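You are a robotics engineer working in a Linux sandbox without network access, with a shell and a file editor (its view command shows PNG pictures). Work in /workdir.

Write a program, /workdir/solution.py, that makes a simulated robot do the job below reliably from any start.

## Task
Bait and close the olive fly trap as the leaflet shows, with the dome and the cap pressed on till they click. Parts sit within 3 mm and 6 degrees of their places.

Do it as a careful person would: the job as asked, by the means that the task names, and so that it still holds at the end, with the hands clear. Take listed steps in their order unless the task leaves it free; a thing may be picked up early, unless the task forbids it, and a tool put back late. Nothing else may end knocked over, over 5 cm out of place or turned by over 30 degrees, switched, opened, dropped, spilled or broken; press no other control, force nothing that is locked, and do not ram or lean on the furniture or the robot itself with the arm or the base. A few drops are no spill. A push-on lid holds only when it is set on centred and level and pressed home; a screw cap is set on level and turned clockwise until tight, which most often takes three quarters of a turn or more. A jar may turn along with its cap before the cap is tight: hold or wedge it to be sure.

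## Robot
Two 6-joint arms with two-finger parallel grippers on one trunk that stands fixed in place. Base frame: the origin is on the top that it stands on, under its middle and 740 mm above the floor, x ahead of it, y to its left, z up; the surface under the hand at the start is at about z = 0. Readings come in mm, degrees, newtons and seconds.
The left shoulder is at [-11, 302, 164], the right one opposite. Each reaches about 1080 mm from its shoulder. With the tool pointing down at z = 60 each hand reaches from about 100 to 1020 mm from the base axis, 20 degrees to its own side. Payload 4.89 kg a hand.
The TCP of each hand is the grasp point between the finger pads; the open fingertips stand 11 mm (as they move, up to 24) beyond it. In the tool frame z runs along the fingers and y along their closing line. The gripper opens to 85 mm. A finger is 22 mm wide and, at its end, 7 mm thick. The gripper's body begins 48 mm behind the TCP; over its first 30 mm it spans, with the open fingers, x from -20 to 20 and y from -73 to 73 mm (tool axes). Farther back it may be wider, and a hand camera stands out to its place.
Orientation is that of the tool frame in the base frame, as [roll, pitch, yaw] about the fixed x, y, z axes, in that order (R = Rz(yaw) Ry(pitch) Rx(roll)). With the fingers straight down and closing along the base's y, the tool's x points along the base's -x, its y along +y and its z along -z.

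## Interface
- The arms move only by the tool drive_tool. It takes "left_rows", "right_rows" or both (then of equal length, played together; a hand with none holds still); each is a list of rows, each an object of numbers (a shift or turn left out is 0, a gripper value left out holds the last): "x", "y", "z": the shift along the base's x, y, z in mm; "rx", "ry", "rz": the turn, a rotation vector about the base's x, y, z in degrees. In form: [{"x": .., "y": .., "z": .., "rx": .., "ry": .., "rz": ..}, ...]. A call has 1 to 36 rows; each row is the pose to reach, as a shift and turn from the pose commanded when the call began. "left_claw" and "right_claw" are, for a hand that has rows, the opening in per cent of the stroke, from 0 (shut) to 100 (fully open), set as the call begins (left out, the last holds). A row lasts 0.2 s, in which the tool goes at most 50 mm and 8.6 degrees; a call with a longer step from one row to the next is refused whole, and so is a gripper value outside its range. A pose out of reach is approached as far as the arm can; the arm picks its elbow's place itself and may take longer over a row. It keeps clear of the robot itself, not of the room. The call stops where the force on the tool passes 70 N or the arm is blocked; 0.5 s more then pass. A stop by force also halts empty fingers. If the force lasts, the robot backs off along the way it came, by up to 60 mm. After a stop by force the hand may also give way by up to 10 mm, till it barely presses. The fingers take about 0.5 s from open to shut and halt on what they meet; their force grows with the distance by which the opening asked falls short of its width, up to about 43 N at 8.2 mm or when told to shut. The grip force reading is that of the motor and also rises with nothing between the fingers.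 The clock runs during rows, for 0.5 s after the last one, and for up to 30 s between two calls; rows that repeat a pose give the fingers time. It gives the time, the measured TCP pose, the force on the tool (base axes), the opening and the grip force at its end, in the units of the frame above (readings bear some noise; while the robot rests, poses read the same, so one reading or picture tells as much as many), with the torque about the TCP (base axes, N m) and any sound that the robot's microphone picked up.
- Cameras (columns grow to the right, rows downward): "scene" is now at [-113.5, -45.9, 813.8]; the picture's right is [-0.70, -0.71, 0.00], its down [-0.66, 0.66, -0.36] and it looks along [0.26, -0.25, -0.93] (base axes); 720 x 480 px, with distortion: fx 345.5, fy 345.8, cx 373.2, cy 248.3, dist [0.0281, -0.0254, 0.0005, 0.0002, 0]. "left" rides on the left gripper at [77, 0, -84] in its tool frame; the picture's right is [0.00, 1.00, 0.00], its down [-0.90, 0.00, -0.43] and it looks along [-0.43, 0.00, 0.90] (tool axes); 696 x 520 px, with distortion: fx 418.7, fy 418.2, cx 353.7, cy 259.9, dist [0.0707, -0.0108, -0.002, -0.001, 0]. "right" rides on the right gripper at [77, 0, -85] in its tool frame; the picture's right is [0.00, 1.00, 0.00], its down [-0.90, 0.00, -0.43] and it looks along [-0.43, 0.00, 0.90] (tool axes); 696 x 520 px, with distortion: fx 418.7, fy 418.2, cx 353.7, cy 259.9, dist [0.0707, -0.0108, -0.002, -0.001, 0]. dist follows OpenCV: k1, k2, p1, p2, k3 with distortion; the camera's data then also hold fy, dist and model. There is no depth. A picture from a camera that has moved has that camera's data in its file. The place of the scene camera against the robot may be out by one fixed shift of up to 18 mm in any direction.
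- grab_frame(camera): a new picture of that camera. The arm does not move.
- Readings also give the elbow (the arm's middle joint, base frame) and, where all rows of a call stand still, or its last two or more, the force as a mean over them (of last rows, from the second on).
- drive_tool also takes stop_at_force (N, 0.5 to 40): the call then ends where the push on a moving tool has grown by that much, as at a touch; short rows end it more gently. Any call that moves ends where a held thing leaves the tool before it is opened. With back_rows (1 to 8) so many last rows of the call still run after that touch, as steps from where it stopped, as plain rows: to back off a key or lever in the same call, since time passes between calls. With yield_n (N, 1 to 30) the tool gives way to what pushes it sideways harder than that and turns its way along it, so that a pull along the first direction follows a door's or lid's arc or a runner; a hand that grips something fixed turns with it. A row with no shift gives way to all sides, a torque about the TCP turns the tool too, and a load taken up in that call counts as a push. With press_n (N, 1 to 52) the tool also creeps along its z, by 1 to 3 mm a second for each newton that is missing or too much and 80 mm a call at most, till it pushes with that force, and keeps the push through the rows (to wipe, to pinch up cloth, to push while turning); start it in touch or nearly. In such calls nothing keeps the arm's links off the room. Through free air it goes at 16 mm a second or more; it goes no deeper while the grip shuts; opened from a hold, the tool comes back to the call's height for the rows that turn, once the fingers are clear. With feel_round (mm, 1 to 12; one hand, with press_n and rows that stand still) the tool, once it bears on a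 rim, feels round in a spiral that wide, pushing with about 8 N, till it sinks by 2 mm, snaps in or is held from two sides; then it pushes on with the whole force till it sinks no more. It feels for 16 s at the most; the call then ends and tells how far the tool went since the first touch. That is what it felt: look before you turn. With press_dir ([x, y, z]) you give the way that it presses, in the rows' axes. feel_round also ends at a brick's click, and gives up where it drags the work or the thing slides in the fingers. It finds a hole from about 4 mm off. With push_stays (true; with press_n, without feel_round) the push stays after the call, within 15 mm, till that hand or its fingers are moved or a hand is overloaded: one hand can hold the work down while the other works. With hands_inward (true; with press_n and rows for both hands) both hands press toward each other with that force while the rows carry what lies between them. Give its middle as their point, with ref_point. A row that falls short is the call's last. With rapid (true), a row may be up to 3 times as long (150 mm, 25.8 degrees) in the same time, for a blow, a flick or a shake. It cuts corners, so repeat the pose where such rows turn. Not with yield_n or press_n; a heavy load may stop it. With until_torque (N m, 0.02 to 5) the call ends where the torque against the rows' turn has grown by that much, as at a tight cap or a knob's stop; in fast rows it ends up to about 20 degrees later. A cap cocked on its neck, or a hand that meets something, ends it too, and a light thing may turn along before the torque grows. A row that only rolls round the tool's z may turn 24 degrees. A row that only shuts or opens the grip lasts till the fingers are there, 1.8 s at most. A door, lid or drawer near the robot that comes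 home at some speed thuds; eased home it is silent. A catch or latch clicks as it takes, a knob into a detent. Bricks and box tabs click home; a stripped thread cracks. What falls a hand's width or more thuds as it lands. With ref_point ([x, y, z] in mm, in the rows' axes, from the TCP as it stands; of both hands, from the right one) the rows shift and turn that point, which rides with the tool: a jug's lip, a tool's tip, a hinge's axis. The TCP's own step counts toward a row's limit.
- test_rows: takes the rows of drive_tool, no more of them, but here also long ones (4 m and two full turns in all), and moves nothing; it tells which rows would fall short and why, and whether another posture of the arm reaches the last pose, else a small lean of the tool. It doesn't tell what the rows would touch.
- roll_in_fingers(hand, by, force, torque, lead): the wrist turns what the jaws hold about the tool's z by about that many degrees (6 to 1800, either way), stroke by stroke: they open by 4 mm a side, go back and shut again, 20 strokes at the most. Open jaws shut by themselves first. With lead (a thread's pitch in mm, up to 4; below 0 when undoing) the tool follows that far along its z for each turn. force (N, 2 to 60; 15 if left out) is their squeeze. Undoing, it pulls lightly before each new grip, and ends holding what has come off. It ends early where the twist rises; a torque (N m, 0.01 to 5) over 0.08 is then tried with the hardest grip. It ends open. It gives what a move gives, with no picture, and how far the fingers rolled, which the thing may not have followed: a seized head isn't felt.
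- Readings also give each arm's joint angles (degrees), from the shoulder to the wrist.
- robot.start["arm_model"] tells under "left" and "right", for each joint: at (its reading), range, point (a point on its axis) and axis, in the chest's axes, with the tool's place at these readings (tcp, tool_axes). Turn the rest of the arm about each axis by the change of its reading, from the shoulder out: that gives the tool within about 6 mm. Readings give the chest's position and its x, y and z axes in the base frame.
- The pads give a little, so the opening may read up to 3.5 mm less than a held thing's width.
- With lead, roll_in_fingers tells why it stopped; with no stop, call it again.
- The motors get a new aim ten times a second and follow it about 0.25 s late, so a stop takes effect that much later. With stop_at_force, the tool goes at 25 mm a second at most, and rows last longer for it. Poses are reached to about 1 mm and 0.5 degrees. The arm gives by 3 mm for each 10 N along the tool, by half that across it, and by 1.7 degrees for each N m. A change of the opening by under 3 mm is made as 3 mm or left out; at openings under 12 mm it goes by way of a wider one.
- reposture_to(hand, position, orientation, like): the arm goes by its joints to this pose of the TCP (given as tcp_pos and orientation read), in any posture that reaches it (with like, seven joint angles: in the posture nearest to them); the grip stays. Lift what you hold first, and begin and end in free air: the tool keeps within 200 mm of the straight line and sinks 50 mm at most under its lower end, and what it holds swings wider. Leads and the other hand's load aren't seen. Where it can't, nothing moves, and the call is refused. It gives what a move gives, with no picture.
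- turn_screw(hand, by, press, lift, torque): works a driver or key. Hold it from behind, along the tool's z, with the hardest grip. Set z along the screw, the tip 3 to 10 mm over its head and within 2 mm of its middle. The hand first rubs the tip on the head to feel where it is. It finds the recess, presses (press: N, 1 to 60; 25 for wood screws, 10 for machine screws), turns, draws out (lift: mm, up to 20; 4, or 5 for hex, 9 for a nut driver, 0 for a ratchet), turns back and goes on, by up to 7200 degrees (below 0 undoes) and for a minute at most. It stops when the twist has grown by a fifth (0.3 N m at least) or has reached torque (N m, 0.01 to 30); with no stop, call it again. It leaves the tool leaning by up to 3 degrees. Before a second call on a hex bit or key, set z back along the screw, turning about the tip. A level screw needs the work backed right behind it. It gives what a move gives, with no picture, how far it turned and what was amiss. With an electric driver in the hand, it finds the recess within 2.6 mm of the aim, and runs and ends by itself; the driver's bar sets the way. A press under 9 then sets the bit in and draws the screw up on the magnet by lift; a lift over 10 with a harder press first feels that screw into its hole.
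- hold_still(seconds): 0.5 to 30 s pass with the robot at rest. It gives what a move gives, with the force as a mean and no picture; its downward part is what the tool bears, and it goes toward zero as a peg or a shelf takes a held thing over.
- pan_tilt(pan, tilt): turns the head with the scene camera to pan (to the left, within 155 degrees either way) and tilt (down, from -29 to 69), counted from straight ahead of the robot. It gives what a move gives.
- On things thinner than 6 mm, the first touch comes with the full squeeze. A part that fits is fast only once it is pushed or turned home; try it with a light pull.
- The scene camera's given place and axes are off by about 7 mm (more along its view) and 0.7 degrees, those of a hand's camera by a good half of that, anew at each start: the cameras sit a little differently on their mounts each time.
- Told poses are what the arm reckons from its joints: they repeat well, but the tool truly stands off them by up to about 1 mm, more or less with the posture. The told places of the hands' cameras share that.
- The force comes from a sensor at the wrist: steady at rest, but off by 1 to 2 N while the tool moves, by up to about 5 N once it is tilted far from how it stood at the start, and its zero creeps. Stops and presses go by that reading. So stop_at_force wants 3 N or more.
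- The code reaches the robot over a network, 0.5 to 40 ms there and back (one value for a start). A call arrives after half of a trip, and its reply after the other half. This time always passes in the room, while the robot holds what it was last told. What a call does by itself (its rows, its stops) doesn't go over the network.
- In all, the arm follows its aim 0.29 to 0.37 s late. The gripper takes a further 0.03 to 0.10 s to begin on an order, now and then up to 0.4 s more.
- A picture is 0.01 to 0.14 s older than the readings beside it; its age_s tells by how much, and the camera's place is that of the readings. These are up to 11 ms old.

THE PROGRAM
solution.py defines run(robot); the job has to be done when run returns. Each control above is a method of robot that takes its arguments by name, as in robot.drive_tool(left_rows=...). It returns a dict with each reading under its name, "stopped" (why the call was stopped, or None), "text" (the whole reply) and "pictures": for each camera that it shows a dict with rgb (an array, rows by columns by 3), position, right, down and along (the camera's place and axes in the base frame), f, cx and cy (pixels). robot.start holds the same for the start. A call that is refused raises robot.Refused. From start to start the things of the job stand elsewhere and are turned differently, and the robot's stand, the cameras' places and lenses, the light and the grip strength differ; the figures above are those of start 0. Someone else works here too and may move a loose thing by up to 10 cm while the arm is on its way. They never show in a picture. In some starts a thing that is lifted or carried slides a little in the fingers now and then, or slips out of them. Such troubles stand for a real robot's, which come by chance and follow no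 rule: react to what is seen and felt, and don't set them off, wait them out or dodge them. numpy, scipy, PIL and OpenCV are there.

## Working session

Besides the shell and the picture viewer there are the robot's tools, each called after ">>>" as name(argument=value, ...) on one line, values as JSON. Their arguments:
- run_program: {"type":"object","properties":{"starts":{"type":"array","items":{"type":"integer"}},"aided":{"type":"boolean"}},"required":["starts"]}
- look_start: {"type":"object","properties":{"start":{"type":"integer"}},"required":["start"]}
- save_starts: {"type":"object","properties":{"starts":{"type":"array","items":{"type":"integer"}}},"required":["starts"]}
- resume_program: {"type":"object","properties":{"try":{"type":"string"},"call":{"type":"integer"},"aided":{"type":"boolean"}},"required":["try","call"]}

Start 0 reads:
time: 0.0
left_tcp_pos: [560.0, -37.3, 316.8]
left_orientation: [180.0, 0.0, 180.0]
left_ft_force: [0.0, 0.0, 0.0]
left_torque: [0.0, 0.0, 0.0]
left_opening: 85.3
left_finger_force: 0.0
left_joint angles: [31.0, 23.9, 0.0, 65.2, 89.1, 90.0, 31.1]
left_elbow: [203.9, 325.0, 553.0]
right_tcp_pos: [653.4, -281.7, 272.7]
right_orientation: [-179.9, 0.1, 180.0]
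right_ft_force: [0.0, 0.0, 0.0]
right_torque: [0.0, 0.0, 0.0]
right_opening: 85.3
right_finger_force: 0.0
right_joint angles: [0.4, 14.5, 0.0, 84.4, 99.1, 90.1, 0.4]
right_elbow: [167.1, -411.8, 575.0]
chest position: [0.1, -0.1, 164.0]
chest axes: [[1.0, 0.0, 0.0], [0.0, 1.0, 0.0], [0.0, 0.0, 1.0]]
head pan, tilt: [-44.7, 68.8]
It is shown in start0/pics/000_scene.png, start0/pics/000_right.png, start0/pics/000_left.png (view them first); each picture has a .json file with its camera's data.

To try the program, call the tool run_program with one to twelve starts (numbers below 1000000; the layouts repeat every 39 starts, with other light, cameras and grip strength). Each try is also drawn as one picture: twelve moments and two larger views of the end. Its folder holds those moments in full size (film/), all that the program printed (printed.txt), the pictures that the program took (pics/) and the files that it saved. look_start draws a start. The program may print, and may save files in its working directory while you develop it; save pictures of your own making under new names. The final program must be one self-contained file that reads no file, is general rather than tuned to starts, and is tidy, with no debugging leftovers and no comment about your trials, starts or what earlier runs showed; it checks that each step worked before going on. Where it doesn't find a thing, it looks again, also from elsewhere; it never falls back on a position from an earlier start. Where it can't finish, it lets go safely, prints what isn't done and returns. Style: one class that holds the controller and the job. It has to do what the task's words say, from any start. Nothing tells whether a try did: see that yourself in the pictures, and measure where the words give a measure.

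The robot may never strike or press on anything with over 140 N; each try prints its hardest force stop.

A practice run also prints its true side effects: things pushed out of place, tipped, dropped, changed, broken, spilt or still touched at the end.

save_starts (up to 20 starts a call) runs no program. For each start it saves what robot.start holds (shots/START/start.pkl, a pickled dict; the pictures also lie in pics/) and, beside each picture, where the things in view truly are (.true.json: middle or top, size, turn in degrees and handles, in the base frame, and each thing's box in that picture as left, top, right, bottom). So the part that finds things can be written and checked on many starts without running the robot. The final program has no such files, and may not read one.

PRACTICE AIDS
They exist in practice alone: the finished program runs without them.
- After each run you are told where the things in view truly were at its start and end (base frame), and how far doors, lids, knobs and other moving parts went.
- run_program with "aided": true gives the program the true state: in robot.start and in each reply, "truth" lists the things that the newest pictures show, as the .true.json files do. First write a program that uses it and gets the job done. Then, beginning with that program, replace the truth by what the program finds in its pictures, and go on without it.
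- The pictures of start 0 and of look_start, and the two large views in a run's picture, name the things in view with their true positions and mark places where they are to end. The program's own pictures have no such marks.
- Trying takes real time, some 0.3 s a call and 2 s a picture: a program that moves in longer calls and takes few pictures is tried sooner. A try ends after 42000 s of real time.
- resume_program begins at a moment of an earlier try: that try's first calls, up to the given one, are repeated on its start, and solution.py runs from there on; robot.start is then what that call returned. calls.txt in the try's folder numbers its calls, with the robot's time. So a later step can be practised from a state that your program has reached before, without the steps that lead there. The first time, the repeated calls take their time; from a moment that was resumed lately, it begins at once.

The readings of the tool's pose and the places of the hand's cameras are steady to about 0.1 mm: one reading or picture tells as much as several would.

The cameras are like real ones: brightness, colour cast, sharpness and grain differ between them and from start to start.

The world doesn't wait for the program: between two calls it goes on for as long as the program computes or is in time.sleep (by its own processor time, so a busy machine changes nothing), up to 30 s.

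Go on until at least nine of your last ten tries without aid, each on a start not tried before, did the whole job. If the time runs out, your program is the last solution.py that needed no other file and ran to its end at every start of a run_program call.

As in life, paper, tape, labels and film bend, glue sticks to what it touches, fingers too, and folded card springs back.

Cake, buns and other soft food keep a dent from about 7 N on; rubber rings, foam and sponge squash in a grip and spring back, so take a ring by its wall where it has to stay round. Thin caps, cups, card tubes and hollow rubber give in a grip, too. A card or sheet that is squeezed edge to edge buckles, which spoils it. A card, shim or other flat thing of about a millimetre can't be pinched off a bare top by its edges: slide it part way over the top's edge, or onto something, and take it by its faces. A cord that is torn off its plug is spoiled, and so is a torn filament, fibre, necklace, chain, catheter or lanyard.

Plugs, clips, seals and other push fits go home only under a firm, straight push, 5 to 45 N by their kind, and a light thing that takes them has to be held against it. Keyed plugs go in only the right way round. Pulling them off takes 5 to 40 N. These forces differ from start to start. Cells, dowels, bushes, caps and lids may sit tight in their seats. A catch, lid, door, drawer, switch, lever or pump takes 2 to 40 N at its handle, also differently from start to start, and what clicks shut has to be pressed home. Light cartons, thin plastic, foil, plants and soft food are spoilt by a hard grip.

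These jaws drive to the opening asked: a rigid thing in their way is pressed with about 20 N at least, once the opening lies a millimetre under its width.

```bash
cd /workdir; ls -laR . | head -50; cat start0/pics/*.json; nproc; free -g; python3 -c "import cv2, scipy, numpy; print(cv2.__version__, scipy.__version__, numpy.__version__)"
```

```text
.:
total 16
drwxr-xr-x  4 agent agent 4096 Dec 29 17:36 .
drwxr-xr-x 22 root  root  4096 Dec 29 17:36 ..
drwxr-xr-x  2 agent agent 4096 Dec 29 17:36 pics
drwxr-xr-x  3 agent agent 4096 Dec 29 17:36 start0

./pics:
total 8
drwxr-xr-x 2 agent agent 4096 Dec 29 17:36 .
drwxr-xr-x 4 agent agent 4096 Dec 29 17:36 ..

./start0:
total 12
drwxr-xr-x 3 agent agent 4096 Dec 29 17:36 .
drwxr-xr-x 4 agent agent 4096 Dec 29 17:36 ..
drwxr-xr-x 2 agent agent 4096 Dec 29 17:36 pics

./start0/pics:
total 1496
drwxr-xr-x 2 agent agent   4096 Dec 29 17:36 .
drwxr-xr-x 3 agent agent   4096 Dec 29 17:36 ..
-rw-r--r-- 1 agent agent    270 Jan  1  1970 000_left.json
-rw-r--r-- 1 agent agent 580585 Jan  1  1970 000_left.png
-rw-r--r-- 1 agent agent    272 Jan  1  1970 000_right.json
-rw-r--r-- 1 agent agent 428836 Jan  1  1970 000_right.png
-rw-r--r-- 1 agent agent    272 Jan  1  1970 000_scene.json
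-rw-r--r-- 1 agent agent 499594 Jan  1  1970 000_scene.png
{"position": [483.0, -37.5, 400.7], "right": [-0.0002, 1.0, -0.0018], "down": [0.903, 0.0009, 0.4295], "along": [0.4295, -0.0016, -0.903], "f": 418.7, "cx": 353.7, "cy": 259.9, "fy": 418.2, "dist": [0.0707, -0.0108, -0.002, -0.001, 0], "model": "radial", "age_s": 0.032}{"position": [577.3, -281.5, 356.9], "right": [-0.0003, 1.0, -0.0016], "down": [0.9023, 0.001, 0.4311], "along": [0.4311, -0.0013, -0.9023], "f": 418.7, "cx": 353.7, "cy": 259.9, "fy": 418.2, "dist": [0.0707, -0.0108, -0.002, -0.001, 0], "model": "radial", "age_s": 0.031}{"position": [-113.5, -45.9, 813.8], "right": [-0.7032, -0.711, 0.0], "down": [-0.6627, 0.6554, -0.3624], "along": [0.2576, -0.2548, -0.932], "f": 345.5, "cx": 373.2, "cy": 248.3, "fy": 345.8, "dist": [0.0281, -0.0254, 0.0005, 0.0002, 0], "model": "radial", "age_s": 0.02}2
               total        used        free      shared  buff/cache   available
Mem:               3           0           3           0           0           3
Swap:              0           0           0
4.12.0 1.16.1 2.3.5
```

View /workdir/start0/pics/000_scene.png

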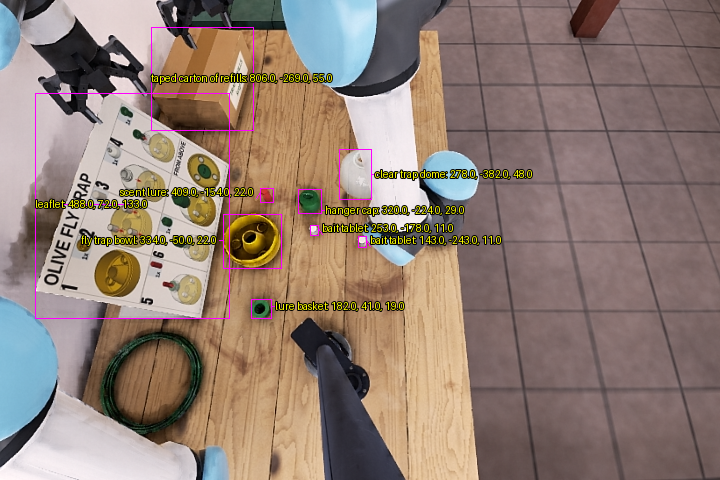

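View /workdir/start0/pics/000_right.png

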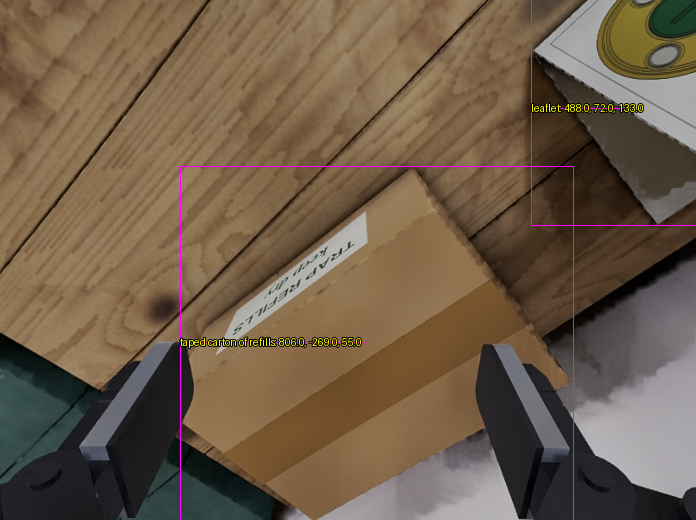

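View /workdir/start0/pics/000_left.png

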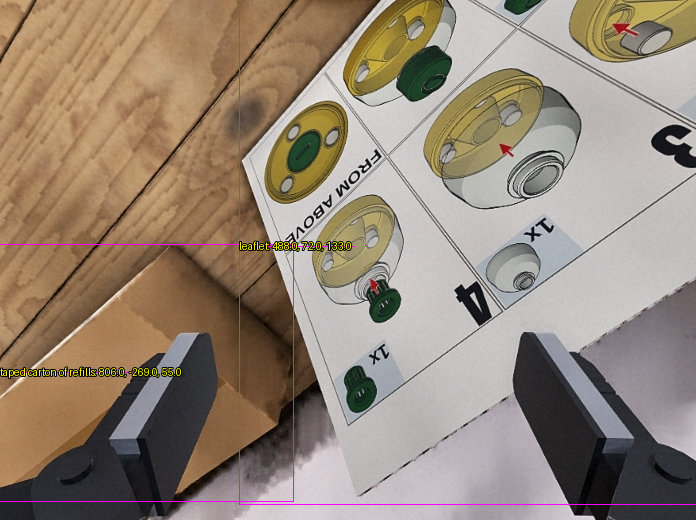

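>>> save_starts(starts=[0,1,2,3,4,5,6,7,8,9,10,11,12,13,14,15,16,17,18,19])

```text
shots/0: start.pkl, pics/000_scene.true.json, pics/000_right.true.json, pics/000_left.true.json
shots/1: start.pkl, pics/000_scene.true.json, pics/000_right.true.json, pics/000_left.true.json
shots/2: start.pkl, pics/000_scene.true.json, pics/000_right.true.json, pics/000_left.true.json
shots/3: start.pkl, pics/000_scene.true.json, pics/000_right.true.json, pics/000_left.true.json
shots/4: start.pkl, pics/000_scene.true.json, pics/000_right.true.json, pics/000_left.true.json
shots/5: start.pkl, pics/000_scene.true.json, pics/000_right.true.json, pics/000_left.true.json
shots/6: start.pkl, pics/000_scene.true.json, pics/000_right.true.json, pics/000_left.true.json
shots/7: start.pkl, pics/000_scene.true.json, pics/000_right.true.json, pics/000_left.true.json
shots/8: start.pkl, pics/000_scene.true.json, pics/000_right.true.json, pics/000_left.true.json
shots/9: start.pkl, pics/000_scene.true.json, pics/000_right.true.json, pics/000_left.true.json
shots/10: start.pkl, pics/000_scene.true.json, pics/000_right.true.json, pics/000_left.true.json
shots/11: start.pkl, pics/000_scene.true.json, pics/000_right.true.json, pics/000_left.true.json
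shots/12: start.pkl, pics/000_scene.true.json, pics/000_right.true.json, pics/000_left.true.json
shots/13: start.pkl, pics/000_scene.true.json, pics/000_right.true.json, pics/000_left.true.json
shots/14: start.pkl, pics/000_scene.true.json, pics/000_right.true.json, pics/000_left.true.json
shots/15: start.pkl, pics/000_scene.true.json, pics/000_right.true.json, pics/000_left.true.json
shots/16: start.pkl, pics/000_scene.true.json, pics/000_right.true.json, pics/000_left.true.json
shots/17: start.pkl, pics/000_scene.true.json, pics/000_right.true.json, pics/000_left.true.json
shots/18: start.pkl, pics/000_scene.true.json, pics/000_right.true.json, pics/000_left.true.json
shots/19: start.pkl, pics/000_scene.true.json, pics/000_right.true.json, pics/000_left.true.json
```

>>> look_start(start=1)

```text
time: 0.0
left_tcp_pos: [554.1, -89.6, 277.0]
left_orientation: [180.0, 0.0, 180.0]
left_ft_force: [0.0, 0.0, 0.0]
left_torque: [0.0, 0.0, 0.0]
left_opening: 85.2
left_finger_force: 0.0
left_joint angles: [35.0, 29.0, 0.0, 63.5, 92.4, 90.0, 35.0]
left_elbow: [223.9, 295.9, 536.1]
right_tcp_pos: [424.5, -463.9, 297.2]
right_orientation: [-180.0, 0.0, -180.0]
right_ft_force: [0.0, 0.0, 0.0]
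right_torque: [0.0, 0.0, 0.0]
right_opening: 85.2
right_finger_force: 0.2
right_joint angles: [-28.3, -20.6, 0.0, 113.9, 93.3, 90.0, -28.3]
right_elbow: [-68.2, -343.0, 562.1]
chest position: [-0.1, 0.0, 164.0]
chest axes: [[1.0, 0.0002, 0.0], [-0.0002, 1.0, 0.0], [0.0, 0.0, 1.0]]
head pan, tilt: [-16.7, 60.2]
pictures: runs/002_start1/pics/000_scene.png, runs/002_start1/pics/000_right.png, runs/002_start1/pics/000_left.png
```

>>> save_starts(starts=[20,21,22,23,24,25,26,27,28,29,30,31,32,33,34,35,36,37,38,39])

```text
shots/20: start.pkl, pics/000_scene.true.json, pics/000_right.true.json, pics/000_left.true.json
shots/21: start.pkl, pics/000_scene.true.json, pics/000_right.true.json, pics/000_left.true.json
shots/22: start.pkl, pics/000_scene.true.json, pics/000_right.true.json, pics/000_left.true.json
shots/23: start.pkl, pics/000_scene.true.json, pics/000_right.true.json, pics/000_left.true.json
shots/24: start.pkl, pics/000_scene.true.json, pics/000_right.true.json, pics/000_left.true.json
shots/25: start.pkl, pics/000_scene.true.json, pics/000_right.true.json, pics/000_left.true.json
shots/26: start.pkl, pics/000_scene.true.json, pics/000_right.true.json, pics/000_left.true.json
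shots/27: start.pkl, pics/000_scene.true.json, pics/000_right.true.json, pics/000_left.true.json
shots/28: start.pkl, pics/000_scene.true.json, pics/000_right.true.json, pics/000_left.true.json
shots/29: start.pkl, pics/000_scene.true.json, pics/000_right.true.json, pics/000_left.true.json
shots/30: start.pkl, pics/000_scene.true.json, pics/000_right.true.json, pics/000_left.true.json
shots/31: start.pkl, pics/000_scene.true.json, pics/000_right.true.json, pics/000_left.true.json
shots/32: start.pkl, pics/000_scene.true.json, pics/000_right.true.json, pics/000_left.true.json
shots/33: start.pkl, pics/000_scene.true.json, pics/000_right.true.json, pics/000_left.true.json
shots/34: start.pkl, pics/000_scene.true.json, pics/000_right.true.json, pics/000_left.true.json
shots/35: start.pkl, pics/000_scene.true.json, pics/000_right.true.json, pics/000_left.true.json
shots/36: start.pkl, pics/000_scene.true.json, pics/000_right.true.json, pics/000_left.true.json
shots/37: start.pkl, pics/000_scene.true.json, pics/000_right.true.json, pics/000_left.true.json
shots/38: start.pkl, pics/000_scene.true.json, pics/000_right.true.json, pics/000_left.true.json
shots/39: start.pkl, pics/000_scene.true.json, pics/000_right.true.json, pics/000_left.true.json
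```

```bash
cd /workdir; ls shots/0 shots/0/pics; cat shots/0/pics/000_scene.true.json; echo; python3 -c "
import pickle
d=pickle.load(open('shots/0/start.pkl','rb'))
for k,v in d.items():
    if k=='pictures':
        for c,p in v.items():
            print(c,{kk:(vv if kk!='rgb' else vv.shape) for kk,vv in p.items()})
    else: print(k,repr(v))
"
```

```text
shots/0:
pics
start.pkl

shots/0/pics:
000_left.json
000_left.png
000_left.true.json
000_right.json
000_right.png
000_right.true.json
000_scene.json
000_scene.png
000_scene.true.json
{"time_s": 0.0, "things": [{"name": "fly trap bowl", "centre": [334.0, -50.0, 22.0], "size": [133.0, 131.0, 43.0], "yaw": 142.0, "tilt": 0, "foot_top_z": [0.0, 43.0], "box": [223, 214, 281, 268]}, {"name": "bait tablet", "centre": [253.0, -178.0, 11.0], "size": [20.0, 20.0, 22.0], "yaw": 36.0, "tilt": 0, "foot_top_z": [0.0, 22.0], "box": [310, 225, 318, 235]}, {"name": "bait tablet", "centre": [143.0, -243.0, 11.0], "size": [20.0, 20.0, 22.0], "yaw": 36.0, "tilt": 0, "foot_top_z": [0.0, 22.0], "box": [358, 236, 366, 247]}, {"name": "lure basket", "centre": [182.0, 41.0, 19.0], "size": [42.0, 42.0, 38.0], "yaw": 4.0, "tilt": 0, "foot_top_z": [0.0, 38.0], "box": [251, 299, 271, 318]}, {"name": "scent lure", "centre": [409.0, -154.0, 22.0], "size": [20.0, 20.0, 44.0], "yaw": -167.0, "tilt": 0, "foot_top_z": [0.0, 44.0], "box": [260, 188, 273, 202]}, {"name": "clear trap dome", "centre": [278.0, -382.0, 48.0], "size": [134.0, 133.0, 95.0], "yaw": 21.0, "tilt": 0, "foot_top_z": [0.0, 95.0], "box": [339, 149, 371, 199]}, {"name": "hanger cap", "centre": [320.0, -224.0, 29.0], "size": [53.0, 53.0, 58.0], "yaw": -138.0, "tilt": 0, "foot_top_z": [0.0, 58.0], "box": [298, 189, 321, 213]}, {"name": "taped carton of refills", "centre": [806.0, -269.0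, 55.0], "size": [260.0, 180.0, 110.0], "yaw": -50.0, "tilt": 0, "foot_top_z": [0.0, 110.0], "box": [151, 27, 253, 130]}, {"name": "leaflet", "centre": [488.0, 72.0, 133.0], "size": [420.0, 193.0, 265.0], "yaw": -45.0, "tilt": 0, "foot_top_z": [0.0, 265.0], "box": [35, 93, 229, 318]}]}
stopped None
text 'time: 0.0\nleft_tcp_pos: [560.0, -37.3, 316.8]\nleft_orientation: [180.0, 0.0, 180.0]\nleft_ft_force: [0.0, 0.0, 0.0]\nleft_torque: [0.0, 0.0, 0.0]\nleft_opening: 85.3\nleft_finger_force: 0.0\nleft_joint angles: [31.0, 23.9, 0.0, 65.2, 89.1, 90.0, 31.1]\nleft_elbow: [203.9, 325.0, 553.0]\nright_tcp_pos: [653.4, -281.7, 272.7]\nright_orientation: [-179.9, 0.1, 180.0]\nright_ft_force: [0.0, 0.0, 0.0]\nright_torque: [0.0, 0.0, 0.0]\nright_opening: 85.3\nright_finger_force: 0.0\nright_joint angles: [0.4, 14.5, 0.0, 84.4, 99.1, 90.1, 0.4]\nright_elbow: [167.1, -411.8, 575.0]\nchest position: [0.1, -0.1, 164.0]\nchest axes: [[1.0, 0.0, 0.0], [0.0, 1.0, 0.0], [0.0, 0.0, 1.0]]\nhead pan, tilt: [-44.7, 68.8]'
time 0.0
left_tcp_pos [560.0, -37.3, 316.8]
left_orientation [180.0, 0.0, 180.0]
left_ft_force [0.0, 0.0, 0.0]
left_torque [0.0, 0.0, 0.0]
left_opening 85.3
left_finger_force 0.0
left_joint angles [31.0, 23.9, 0.0, 65.2, 89.1, 90.0, 31.1]
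left_elbow [203.9, 325.0, 553.0]
right_tcp_pos [653.4, -281.7, 272.7]
right_orientation [-179.9, 0.1, 180.0]
right_ft_force [0.0, 0.0, 0.0]
right_torque [0.0, 0.0, 0.0]
right_opening 85.3
right_finger_force 0.0
right_joint angles [0.4, 14.5, 0.0, 84.4, 99.1, 90.1, 0.4]
right_elbow [167.1, -411.8, 575.0]
chest position [0.1, -0.1, 164.0]
chest axes [[1.0, 0.0, 0.0], [0.0, 1.0, 0.0], [0.0, 0.0, 1.0]]
head pan, tilt [-44.7, 68.8]
scene {'position': array([-113.5,  -45.9,  813.8]), 'right': array([-0.7032, -0.711 ,  0.    ]), 'down': array([-0.6627,  0.6554, -0.3624]), 'along': array([ 0.2576, -0.2548, -0.932 ]), 'f': 345.5, 'cx': 373.2, 'cy': 248.3, 'fy': 345.8, 'dist': array([ 0.0281, -0.0254,  0.0005,  0.0002,  0.    ]), 'model': 'radial', 'age_s': 0.02, 'rgb': (480, 720, 3)}
right {'position': array([ 577.3, -281.5,  356.9]), 'right': array([-3.0e-04,  1.0e+00, -1.6e-03]), 'down': array([0.9023, 0.001 , 0.4311]), 'along': array([ 0.4311, -0.0013, -0.9023]), 'f': 418.7, 'cx': 353.7, 'cy': 259.9, 'fy': 418.2, 'dist': array([ 0.0707, -0.0108, -0.002 , -0.001 ,  0.    ]), 'model': 'radial', 'age_s': 0.031, 'rgb': (520, 696, 3)}
left {'position': array([483. , -37.5, 400.7]), 'right': array([-2.0e-04,  1.0e+00, -1.8e-03]), 'down': array([9.030e-01, 9.000e-04, 4.295e-01]), 'along': array([ 0.4295, -0.0016, -0.903 ]), 'f': 418.7, 'cx': 353.7, 'cy': 259.9, 'fy': 418.2, 'dist': array([ 0.0707, -0.0108, -0.002 , -0.001 ,  0.    ]), 'model': 'radial', 'age_s': 0.032, 'rgb': (520, 696, 3)}
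arm_model {'left': {'at': [31.04, 23.91, 0.0, 65.16, 89.12, 89.98, 31.06], 'range': [[-170.0, 170.0], [-95.0, 112.0], [0.0, 0.0], [2.0, 164.0], [-66.0, 273.0], [-170.0, 170.0], [-175.0, 175.0]], 'point': [[60.0, 420.0, 0.0], [-11.2, 301.8, 0.0], [-11.2, 301.8, 0.0], [203.9, 325.2, 388.6], [539.8, 123.1, 395.0], [474.3, 14.3, 395.0], [560.0, -37.4, 295.1]], 'axis': [[0.0, 0.0, -1.0], [0.5157, 0.8568, 0.0], [0.0, 0.0, 0.0], [0.5157, 0.8568, 0.0], [-0.5157, -0.8568, 0.0], [0.8568, -0.5157, 0.0009], [-0.0006, 0.0008, 1.0]], 'slides': [False, False, False, False, False, False, False], 'tcp': [560.1, -37.5, 153.0], 'tool_axes': [[-1.0, -0.0004, -0.0006], [-0.0004, 1.0, -0.0008], [0.0006, -0.0008, -1.0]]}, 'right': {'at': [0.43, 14.54, 0.0, 84.4, 99.06, 90.05, 0.39], 'range': [[-170.0, 170.0], [-95.0, 112.0], [0.0, 0.0], [2.0, 164.0], [-66.0, 273.0], [-170.0, 170.0], [-175.0, 175.0]], 'point': [[60.0, -420.0, 0.0], [59.0, -282.0, 0.0], [59.0, -282.0, 0.0], [166.6, -412.2, 411.4], [553.8, -409.3, 350.5], [552.9, -282.3, 350.5], [653.1, -281.6, 250.8]], 'axis': [[0.0, 0.0, 1.0], [-0.0076, 1.0, 0.0], [0.0, 0.0, 0.0], [-0.0076, 1.0, 0.0], [0.0076, -1.0, 0.0], [-1.0, -0.0076, -0.0022], [0.0022, -0.0009, -1.0]], 'slides': [False, False, False, False, False, False, False], 'tcp': [653.4, -281.7, 108.7], 'tool_axes': [[-1.0, -0.0008, -0.0022], [-0.0008, 1.0, -0.0009], [0.0022, -0.0009, -1.0]]}}
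```

View /workdir/runs/002_start1/pics/000_scene.png

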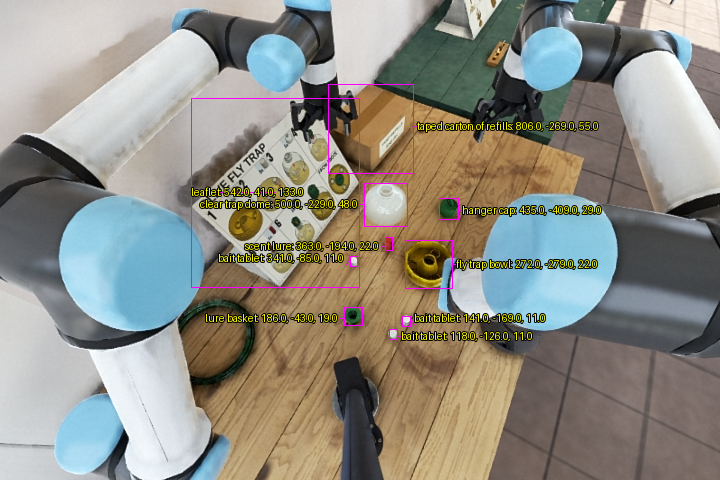

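```bash
cd /workdir; mkdir -p dev; cat > dev/tab.py <<'E'
import json,pickle,glob
for s in range(40):
    d=pickle.load(open(f'shots/{s}/start.pkl','rb'))
    th={}
    for c in ['scene','left','right']:
        for t in json.load(open(f'shots/{s}/pics/000_{c}.true.json'))['things']:
            th[(t['name'],tuple(t['centre']))]=t
    print(s,'L',d['left_tcp_pos'],d['left_orientation'],'R',d['right_tcp_pos'],d['right_orientation'],d['head pan, tilt'],d['pictures']['scene']['position'])
    for k,t in sorted(th.items()):
        print('     ',t['name'],t['centre'],t['size'],t['yaw'],t['tilt'])
E
python3 dev/tab.py > dev/tab.txt; head -130 dev/tab.txt; grep -v '^[0-9]' dev/tab.txt | sed 's/\[[^]]*\]//' | sed 's/\].*/]/' | sort | uniq -c
```

```text
0 L [560.0, -37.3, 316.8] [180.0, 0.0, 180.0] R [653.4, -281.7, 272.7] [-179.9, 0.1, 180.0] [-44.7, 68.8] [-113.5  -45.9  813.8]
      bait tablet [143.0, -243.0, 11.0] [20.0, 20.0, 22.0] 36.0 0
      bait tablet [253.0, -178.0, 11.0] [20.0, 20.0, 22.0] 36.0 0
      clear trap dome [278.0, -382.0, 48.0] [134.0, 133.0, 95.0] 21.0 0
      fly trap bowl [334.0, -50.0, 22.0] [133.0, 131.0, 43.0] 142.0 0
      hanger cap [320.0, -224.0, 29.0] [53.0, 53.0, 58.0] -138.0 0
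      leaflet [488.0, 72.0, 133.0] [420.0, 193.0, 265.0] -45.0 0
      lure basket [182.0, 41.0, 19.0] [42.0, 42.0, 38.0] 4.0 0
      scent lure [409.0, -154.0, 22.0] [20.0, 20.0, 44.0] -167.0 0
      taped carton of refills [806.0, -269.0, 55.0] [260.0, 180.0, 110.0] -50.0 0
1 L [554.1, -89.6, 277.0] [180.0, 0.0, 180.0] R [424.5, -463.9, 297.2] [-180.0, 0.0, -180.0] [-16.7, 60.2] [-83.9 -22.8 824.7]
      bait tablet [118.0, -126.0, 11.0] [20.0, 20.0, 22.0] 131.0 0
      bait tablet [141.0, -169.0, 11.0] [20.0, 20.0, 22.0] 11.0 0
      bait tablet [341.0, -85.0, 11.0] [20.0, 20.0, 22.0] 168.0 0
      clear trap dome [500.0, -229.0, 48.0] [134.0, 133.0, 95.0] -73.0 0
      fly trap bowl [272.0, -279.0, 22.0] [133.0, 131.0, 43.0] -80.0 0
      hanger cap [435.0, -409.0, 29.0] [53.0, 53.0, 58.0] -172.0 0
      leaflet [542.0, 41.0, 133.0] [420.0, 193.0, 265.0] -46.0 0
      lure basket [186.0, -43.0, 19.0] [42.0, 42.0, 38.0] 110.0 0
      scent lure [363.0, -194.0, 22.0] [20.0, 20.0, 44.0] 5.0 0
      taped carton of refills [806.0, -269.0, 55.0] [260.0, 180.0, 110.0] -50.0 0
2 L [474.4, -25.6, 281.4] [180.0, 0.1, -180.0] R [462.9, -462.0, 289.2] [-180.0, 0.1, 179.8] [-16.7, 61.9] [-86.5 -22.1 822.3]
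      bait tablet [304.0, 68.0, 11.0] [20.0, 20.0, 22.0] 32.0 0
      bait tablet [399.0, -79.0, 11.0] [20.0, 20.0, 22.0] 108.0 0
      bait tablet [439.0, -130.0, 11.0] [20.0, 20.0, 22.0] -176.0 0
      clear trap dome [249.0, -240.0, 48.0] [134.0, 133.0, 95.0] 118.0 0
      coil of garden wire [630.0, 200.0, 10.0] [208.0, 208.0, 20.0] -90.0 0
      fly trap bowl [436.0, -254.0, 22.0] [133.0, 131.0, 43.0] -85.0 0
      hanger cap [296.0, -455.0, 29.0] [53.0, 53.0, 58.0] 116.0 0
      leaflet [645.0, -202.0, 133.0] [420.0, 193.0, 265.0] -90.0 0
      lure basket [254.0, -67.0, 19.0] [42.0, 42.0, 38.0] 109.0 0
      scent lure [348.0, -41.0, 22.0] [20.0, 20.0, 44.0] 30.0 0
      taped carton of refills [630.0, -610.0, 55.0] [260.0, 180.0, 110.0] -95.0 0
3 L [568.8, 403.2, 332.9] [180.0, 0.0, 179.9] R [546.4, -127.9, 305.3] [179.9, 0.1, 179.9] [-13.8, 66.9] [-93.3 -16.4 816. ]
      bait tablet [308.0, 60.0, 11.0] [20.0, 20.0, 22.0] 122.0 0
      bait tablet [359.0, 159.0, 11.0] [20.0, 20.0, 22.0] -39.0 0
      bait tablet [368.0, 291.0, 11.0] [20.0, 20.0, 22.0] -122.0 0
      clear trap dome [142.0, -185.0, 48.0] [134.0, 133.0, 95.0] 105.0 0
      coil of garden wire [630.0, 400.0, 10.0] [208.0, 208.0, 20.0] -90.0 0
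      fly trap bowl [153.0, 30.0, 22.0] [133.0, 131.0, 43.0] -101.0 0
      hanger cap [379.0, -292.0, 29.0] [53.0, 53.0, 58.0] -53.0 0
      leaflet [656.0, -24.0, 133.0] [420.0, 193.0, 265.0] -91.0 0
      lure basket [318.0, 232.0, 19.0] [42.0, 42.0, 38.0] 44.0 0
      scent lure [340.0, -74.0, 22.0] [20.0, 20.0, 44.0] 109.0 0
      taped carton of refills [630.0, -410.0, 55.0] [260.0, 180.0, 110.0] -95.0 0
4 L [474.0, -25.6, 279.5] [180.0, 0.0, 180.0] R [381.2, -562.4, 260.4] [-179.9, 0.0, 180.0] [-20.9, 64.9] [-92.8 -25.6 818.4]
      bait tablet [5.0, -121.0, 11.0] [20.0, 20.0, 22.0] -37.0 0
      bait tablet [102.0, -177.0, 11.0] [20.0, 20.0, 22.0] -143.0 0
      bait tablet [260.0, 60.0, 11.0] [20.0, 20.0, 22.0] 95.0 0
      clear trap dome [419.0, -130.0, 48.0] [134.0, 133.0, 95.0] -3.0 0
      fly trap bowl [242.0, -217.0, 22.0] [133.0, 131.0, 43.0] -54.0 0
      hanger cap [440.0, -444.0, 29.0] [53.0, 53.0, 58.0] -165.0 0
      leaflet [536.0, 42.0, 133.0] [420.0, 193.0, 265.0] -45.0 0
      lure basket [248.0, -12.0, 19.0] [42.0, 42.0, 38.0] -153.0 0
      scent lure [383.0, -324.0, 22.0] [20.0, 20.0, 44.0] 16.0 0
5 L [561.1, 2.1, 339.7] [-180.0, 0.0, 180.0] R [411.8, -457.4, 350.9] [-180.0, 0.0, 180.0] [-21.5, 62.7] [-89.7 -27.7 821.2]
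      bait tablet [224.0, -188.0, 11.0] [20.0, 20.0, 22.0] 81.0 0
      bait tablet [247.0, -18.0, 11.0] [20.0, 20.0, 22.0] 135.0 0
      bait tablet [322.0, -215.0, 11.0] [20.0, 20.0, 22.0] -56.0 0
      clear trap dome [344.0, -473.0, 48.0] [134.0, 133.0, 95.0] -90.0 0
      coil of garden wire [630.0, 200.0, 10.0] [208.0, 208.0, 20.0] -90.0 0
      fly trap bowl [243.0, 108.0, 22.0] [133.0, 131.0, 43.0] 177.0 0
      hanger cap [443.0, -328.0, 29.0] [53.0, 53.0, 58.0] 17.0 0
      leaflet [658.0, -194.0, 133.0] [420.0, 193.0, 265.0] -88.0 0
      lure basket [376.0, -177.0, 19.0] [42.0, 42.0, 38.0] 1.0 0
      taped carton of refills [630.0, -610.0, 55.0] [260.0, 180.0, 110.0] -95.0 0
6 L [532.1, 499.9, 272.3] [-180.0, 0.0, 179.9] R [474.6, 17.9, 257.3] [-180.0, 0.0, -180.0] [11.3, 63.4] [-87.1  14.6 820.4]
      bait tablet [78.0, 108.0, 11.0] [20.0, 20.0, 22.0] 15.0 0
      bait tablet [273.0, 199.0, 11.0] [20.0, 20.0, 22.0] -52.0 0
      bait tablet [326.0, 225.0, 11.0] [20.0, 20.0, 22.0] 92.0 0
      clear trap dome [139.0, -160.0, 48.0] [134.0, 133.0, 95.0] -10.0 0
      coil of garden wire [630.0, 500.0, 10.0] [208.0, 208.0, 20.0] -90.0 0
      fly trap bowl [190.0, 85.0, 22.0] [133.0, 131.0, 43.0] -95.0 0
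      hanger cap [293.0, -214.0, 29.0] [53.0, 53.0, 58.0] 100.0 0
      leaflet [628.0, 122.0, 133.0] [420.0, 193.0, 265.0] -84.0 0
      lure basket [299.0, 314.0, 19.0] [42.0, 42.0, 38.0] 75.0 0
      scent lure [196.0, -53.0, 22.0] [20.0, 20.0, 44.0] 112.0 0
      taped carton of refills [630.0, -310.0, 55.0] [260.0, 180.0, 110.0] -95.0 0
7 L [561.1, 7.6, 320.5] [180.0, 0.0, -180.0] R [441.9, -495.2, 329.2] [180.0, 0.0, 179.9] [-30.4, 59.8] [-91.  -40.5 825.1]
      bait tablet [203.0, -213.0, 11.0] [20.0, 20.0, 22.0] 169.0 0
      bait tablet [301.0, -124.0, 11.0] [20.0, 20.0, 22.0] -174.0 0
      bait tablet [337.0, 158.0, 11.0] [20.0, 20.0, 22.0] 15.0 0
      clear trap dome [219.0, -369.0, 48.0] [134.0, 133.0, 95.0] 45.0 0
      coil of garden wire [630.0, 300.0, 10.0] [208.0, 208.0, 20.0] -90.0 0
      fly trap bowl [454.0, -215.0, 22.0] [133.0, 131.0, 43.0] 78.0 0
      hanger cap [446.0, -402.0, 29.0] [53.0, 53.0, 58.0] 90.0 0
      leaflet [657.0, -115.0, 133.0] [420.0, 193.0, 265.0] -87.0 0
      lure basket [269.0, -40.0, 19.0] [42.0, 42.0, 38.0] -178.0 0
      scent lure [246.0, -161.0, 22.0] [20.0, 20.0, 44.0] 94.0 0
      taped carton of refills [630.0, -510.0, 55.0] [260.0, 180.0, 110.0] -95.0 0
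8 L [466.0, -91.3, 298.6] [-180.0, 0.1, -179.9] R [358.0, -505.1, 260.1] [180.0, 0.1, -179.9] [-12.8, 65.8] [-91.2 -15.6 817.3]
      bait tablet [115.0, 81.0, 11.0] [20.0, 20.0, 22.0] -24.0 0
      bait tablet [125.0, -116.0, 11.0] [20.0, 20.0, 22.0] 89.0 0
      bait tablet [323.0, -37.0, 11.0] [20.0, 20.0, 22.0] -143.0 0
      clear trap dome [477.0, -261.0, 48.0] [134.0, 133.0, 95.0] 40.0 0
      fly trap bowl [274.0, -166.0, 22.0] [133.0, 131.0, 43.0] -111.0 0
      hanger cap [374.0, -425.0, 29.0] [53.0, 53.0, 58.0] -82.0 0
      leaflet [496.0, 68.0, 133.0] [420.0, 193.0, 265.0] -44.0 0
      scent lure [-20.0, -188.0, 22.0] [20.0, 20.0, 44.0] -158.0 0
9 L [474.3, -21.2, 270.6] [-180.0, 0.0, -180.0] R [374.0, -514.7, 316.9] [180.0, 0.0, 180.0] [-24.5, 64.1] [-93.3 -30.4 819.5]
      bait tablet [270.0, -76.0, 11.0] [20.0, 20.0, 22.0] 63.0 0
      bait tablet [273.0, 11.0, 11.0] [20.0, 20.0, 22.0] -111.0 0
      clear trap dome [375.0, -362.0, 48.0] [134.0, 133.0, 95.0] -106.0 0
      fly trap bowl [267.0, -223.0, 22.0] [133.0, 131.0, 43.0] -42.0 0
      hanger cap [496.0, -503.0, 29.0] [53.0, 53.0, 58.0] 109.0 0
      leaflet [524.0, 13.0, 133.0] [420.0, 193.0, 265.0] -35.0 0
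      lure basket [17.0, -98.0, 19.0] [42.0, 42.0, 38.0] 32.0 0
      scent lure [143.0, -50.0, 22.0] [20.0, 20.0, 44.0] -175.0 0
10 L [472.2, -44.3, 260.8] [180.0, 0.0, -180.0] R [435.9, -625.4, 249.3] [-179.9, -0.1, -179.9] [-26.9, 62.9] [-92.9 -34.  821. ]
      bait tablet [116.0, -223.0, 11.0] [20.0, 20.0, 22.0] 121.0 0
      bait tablet [190.0, -129.0, 11.0] [20.0, 20.0, 22.0] 122.0 0
      bait tablet [329.0, -251.0, 11.0] [20.0, 20.0, 22.0] 163.0 0
      clear trap dome [542.0, -496.0, 48.0] [134.0, 133.0, 95.0] 23.0 0
      fly trap bowl [229.0, -12.0, 22.0] [133.0, 131.0, 43.0] 56.0 0
      hanger cap [596.0, -333.0, 29.0] [53.0, 53.0, 58.0] -178.0 0
      leaflet [553.0, 31.0, 133.0] [420.0, 193.0, 265.0] -45.0 0
      lure basket [3.0, -129.0, 19.0] [42.0, 42.0, 38.0] 40.0 0
      scent lure [335.0, -194.0, 22.0] [20.0, 20.0, 44.0] -10.0 0
11 L [558.7, -50.0, 308.7] [-180.0, 0.0, 180.0] R [410.8, -510.4, 294.6] [180.0, -0.1, 179.8] [-31.0, 60.8] [-92.7 -40.3 823.8]
      bait tablet [138.0, -295.0, 11.0] [20.0, 20.0, 22.0] -109.0 0
      bait tablet [174.0, -32.0, 11.0] [20.0, 20.0, 22.0] 13.0 0
      bait tablet [194.0, -91.0, 11.0] [20.0, 20.0, 22.0] -137.0 0
      clear trap dome [328.0, -385.0, 48.0] [134.0, 133.0, 95.0] 148.0 0
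      fly trap bowl [270.0, -166.0, 22.0] [133.0, 131.0, 43.0] -35.0 0
      hanger cap [609.0, -292.0, 29.0] [53.0, 53.0, 58.0] -135.0 0
      leaflet [516.0, 39.0, 133.0] [420.0, 193.0, 265.0] -40.0 0
      lure basket [100.0, -174.0, 19.0] [42.0, 42.0, 38.0] -127.0 0
      scent lure [451.0, -291.0, 22.0] [20.0, 20.0, 44.0] -8.0 0
      taped carton of refills [806.0, -269.0, 55.0] [260.0, 180.0, 110.0] -50.0 0
12 L [539.3, 563.8, 275.5] [-180.0, 0.0, -180.0] R [385.4, 48.4, 351.4] [-180.0, 0.0, 179.9] [9.4, 65.4] [-89.8  11.6 817.7]
    113       bait tablet  [20.0, 20.0, 22.0]
     40       clear trap dome  [134.0, 133.0, 95.0]
      9       coil of garden wire  [208.0, 208.0, 20.0]
     40       fly trap bowl  [133.0, 131.0, 43.0]
     38       hanger cap  [53.0, 53.0, 58.0]
     40       leaflet  [420.0, 193.0, 265.0]
     39       lure basket  [42.0, 42.0, 38.0]
     36       scent lure  [20.0, 20.0, 44.0]
     19       taped carton of refills  [260.0, 180.0, 110.0]
```

```bash
cd /workdir; cat > dev/mont.py <<'E'
import pickle,cv2,numpy as np
for k in range(0,40,6):
    ims=[]
    for s in range(k,k+6):
        if s<40:
            d=pickle.load(open(f'shots/{s}/start.pkl','rb'))
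            im=d['pictures']['scene']['rgb'][:,:,::-1].copy()
        else: im=np.zeros((480,720,3),np.uint8)
        cv2.putText(im,str(s),(10,30),0,1,(0,0,255),2)
        ims.append(im)
    cv2.imwrite(f'dev/m{k}.jpg',np.vstack([np.hstack(ims[i:i+2]) for i in (0,2,4)]),[1,92])
E
python3 dev/mont.py
```

```text
(no output)
```

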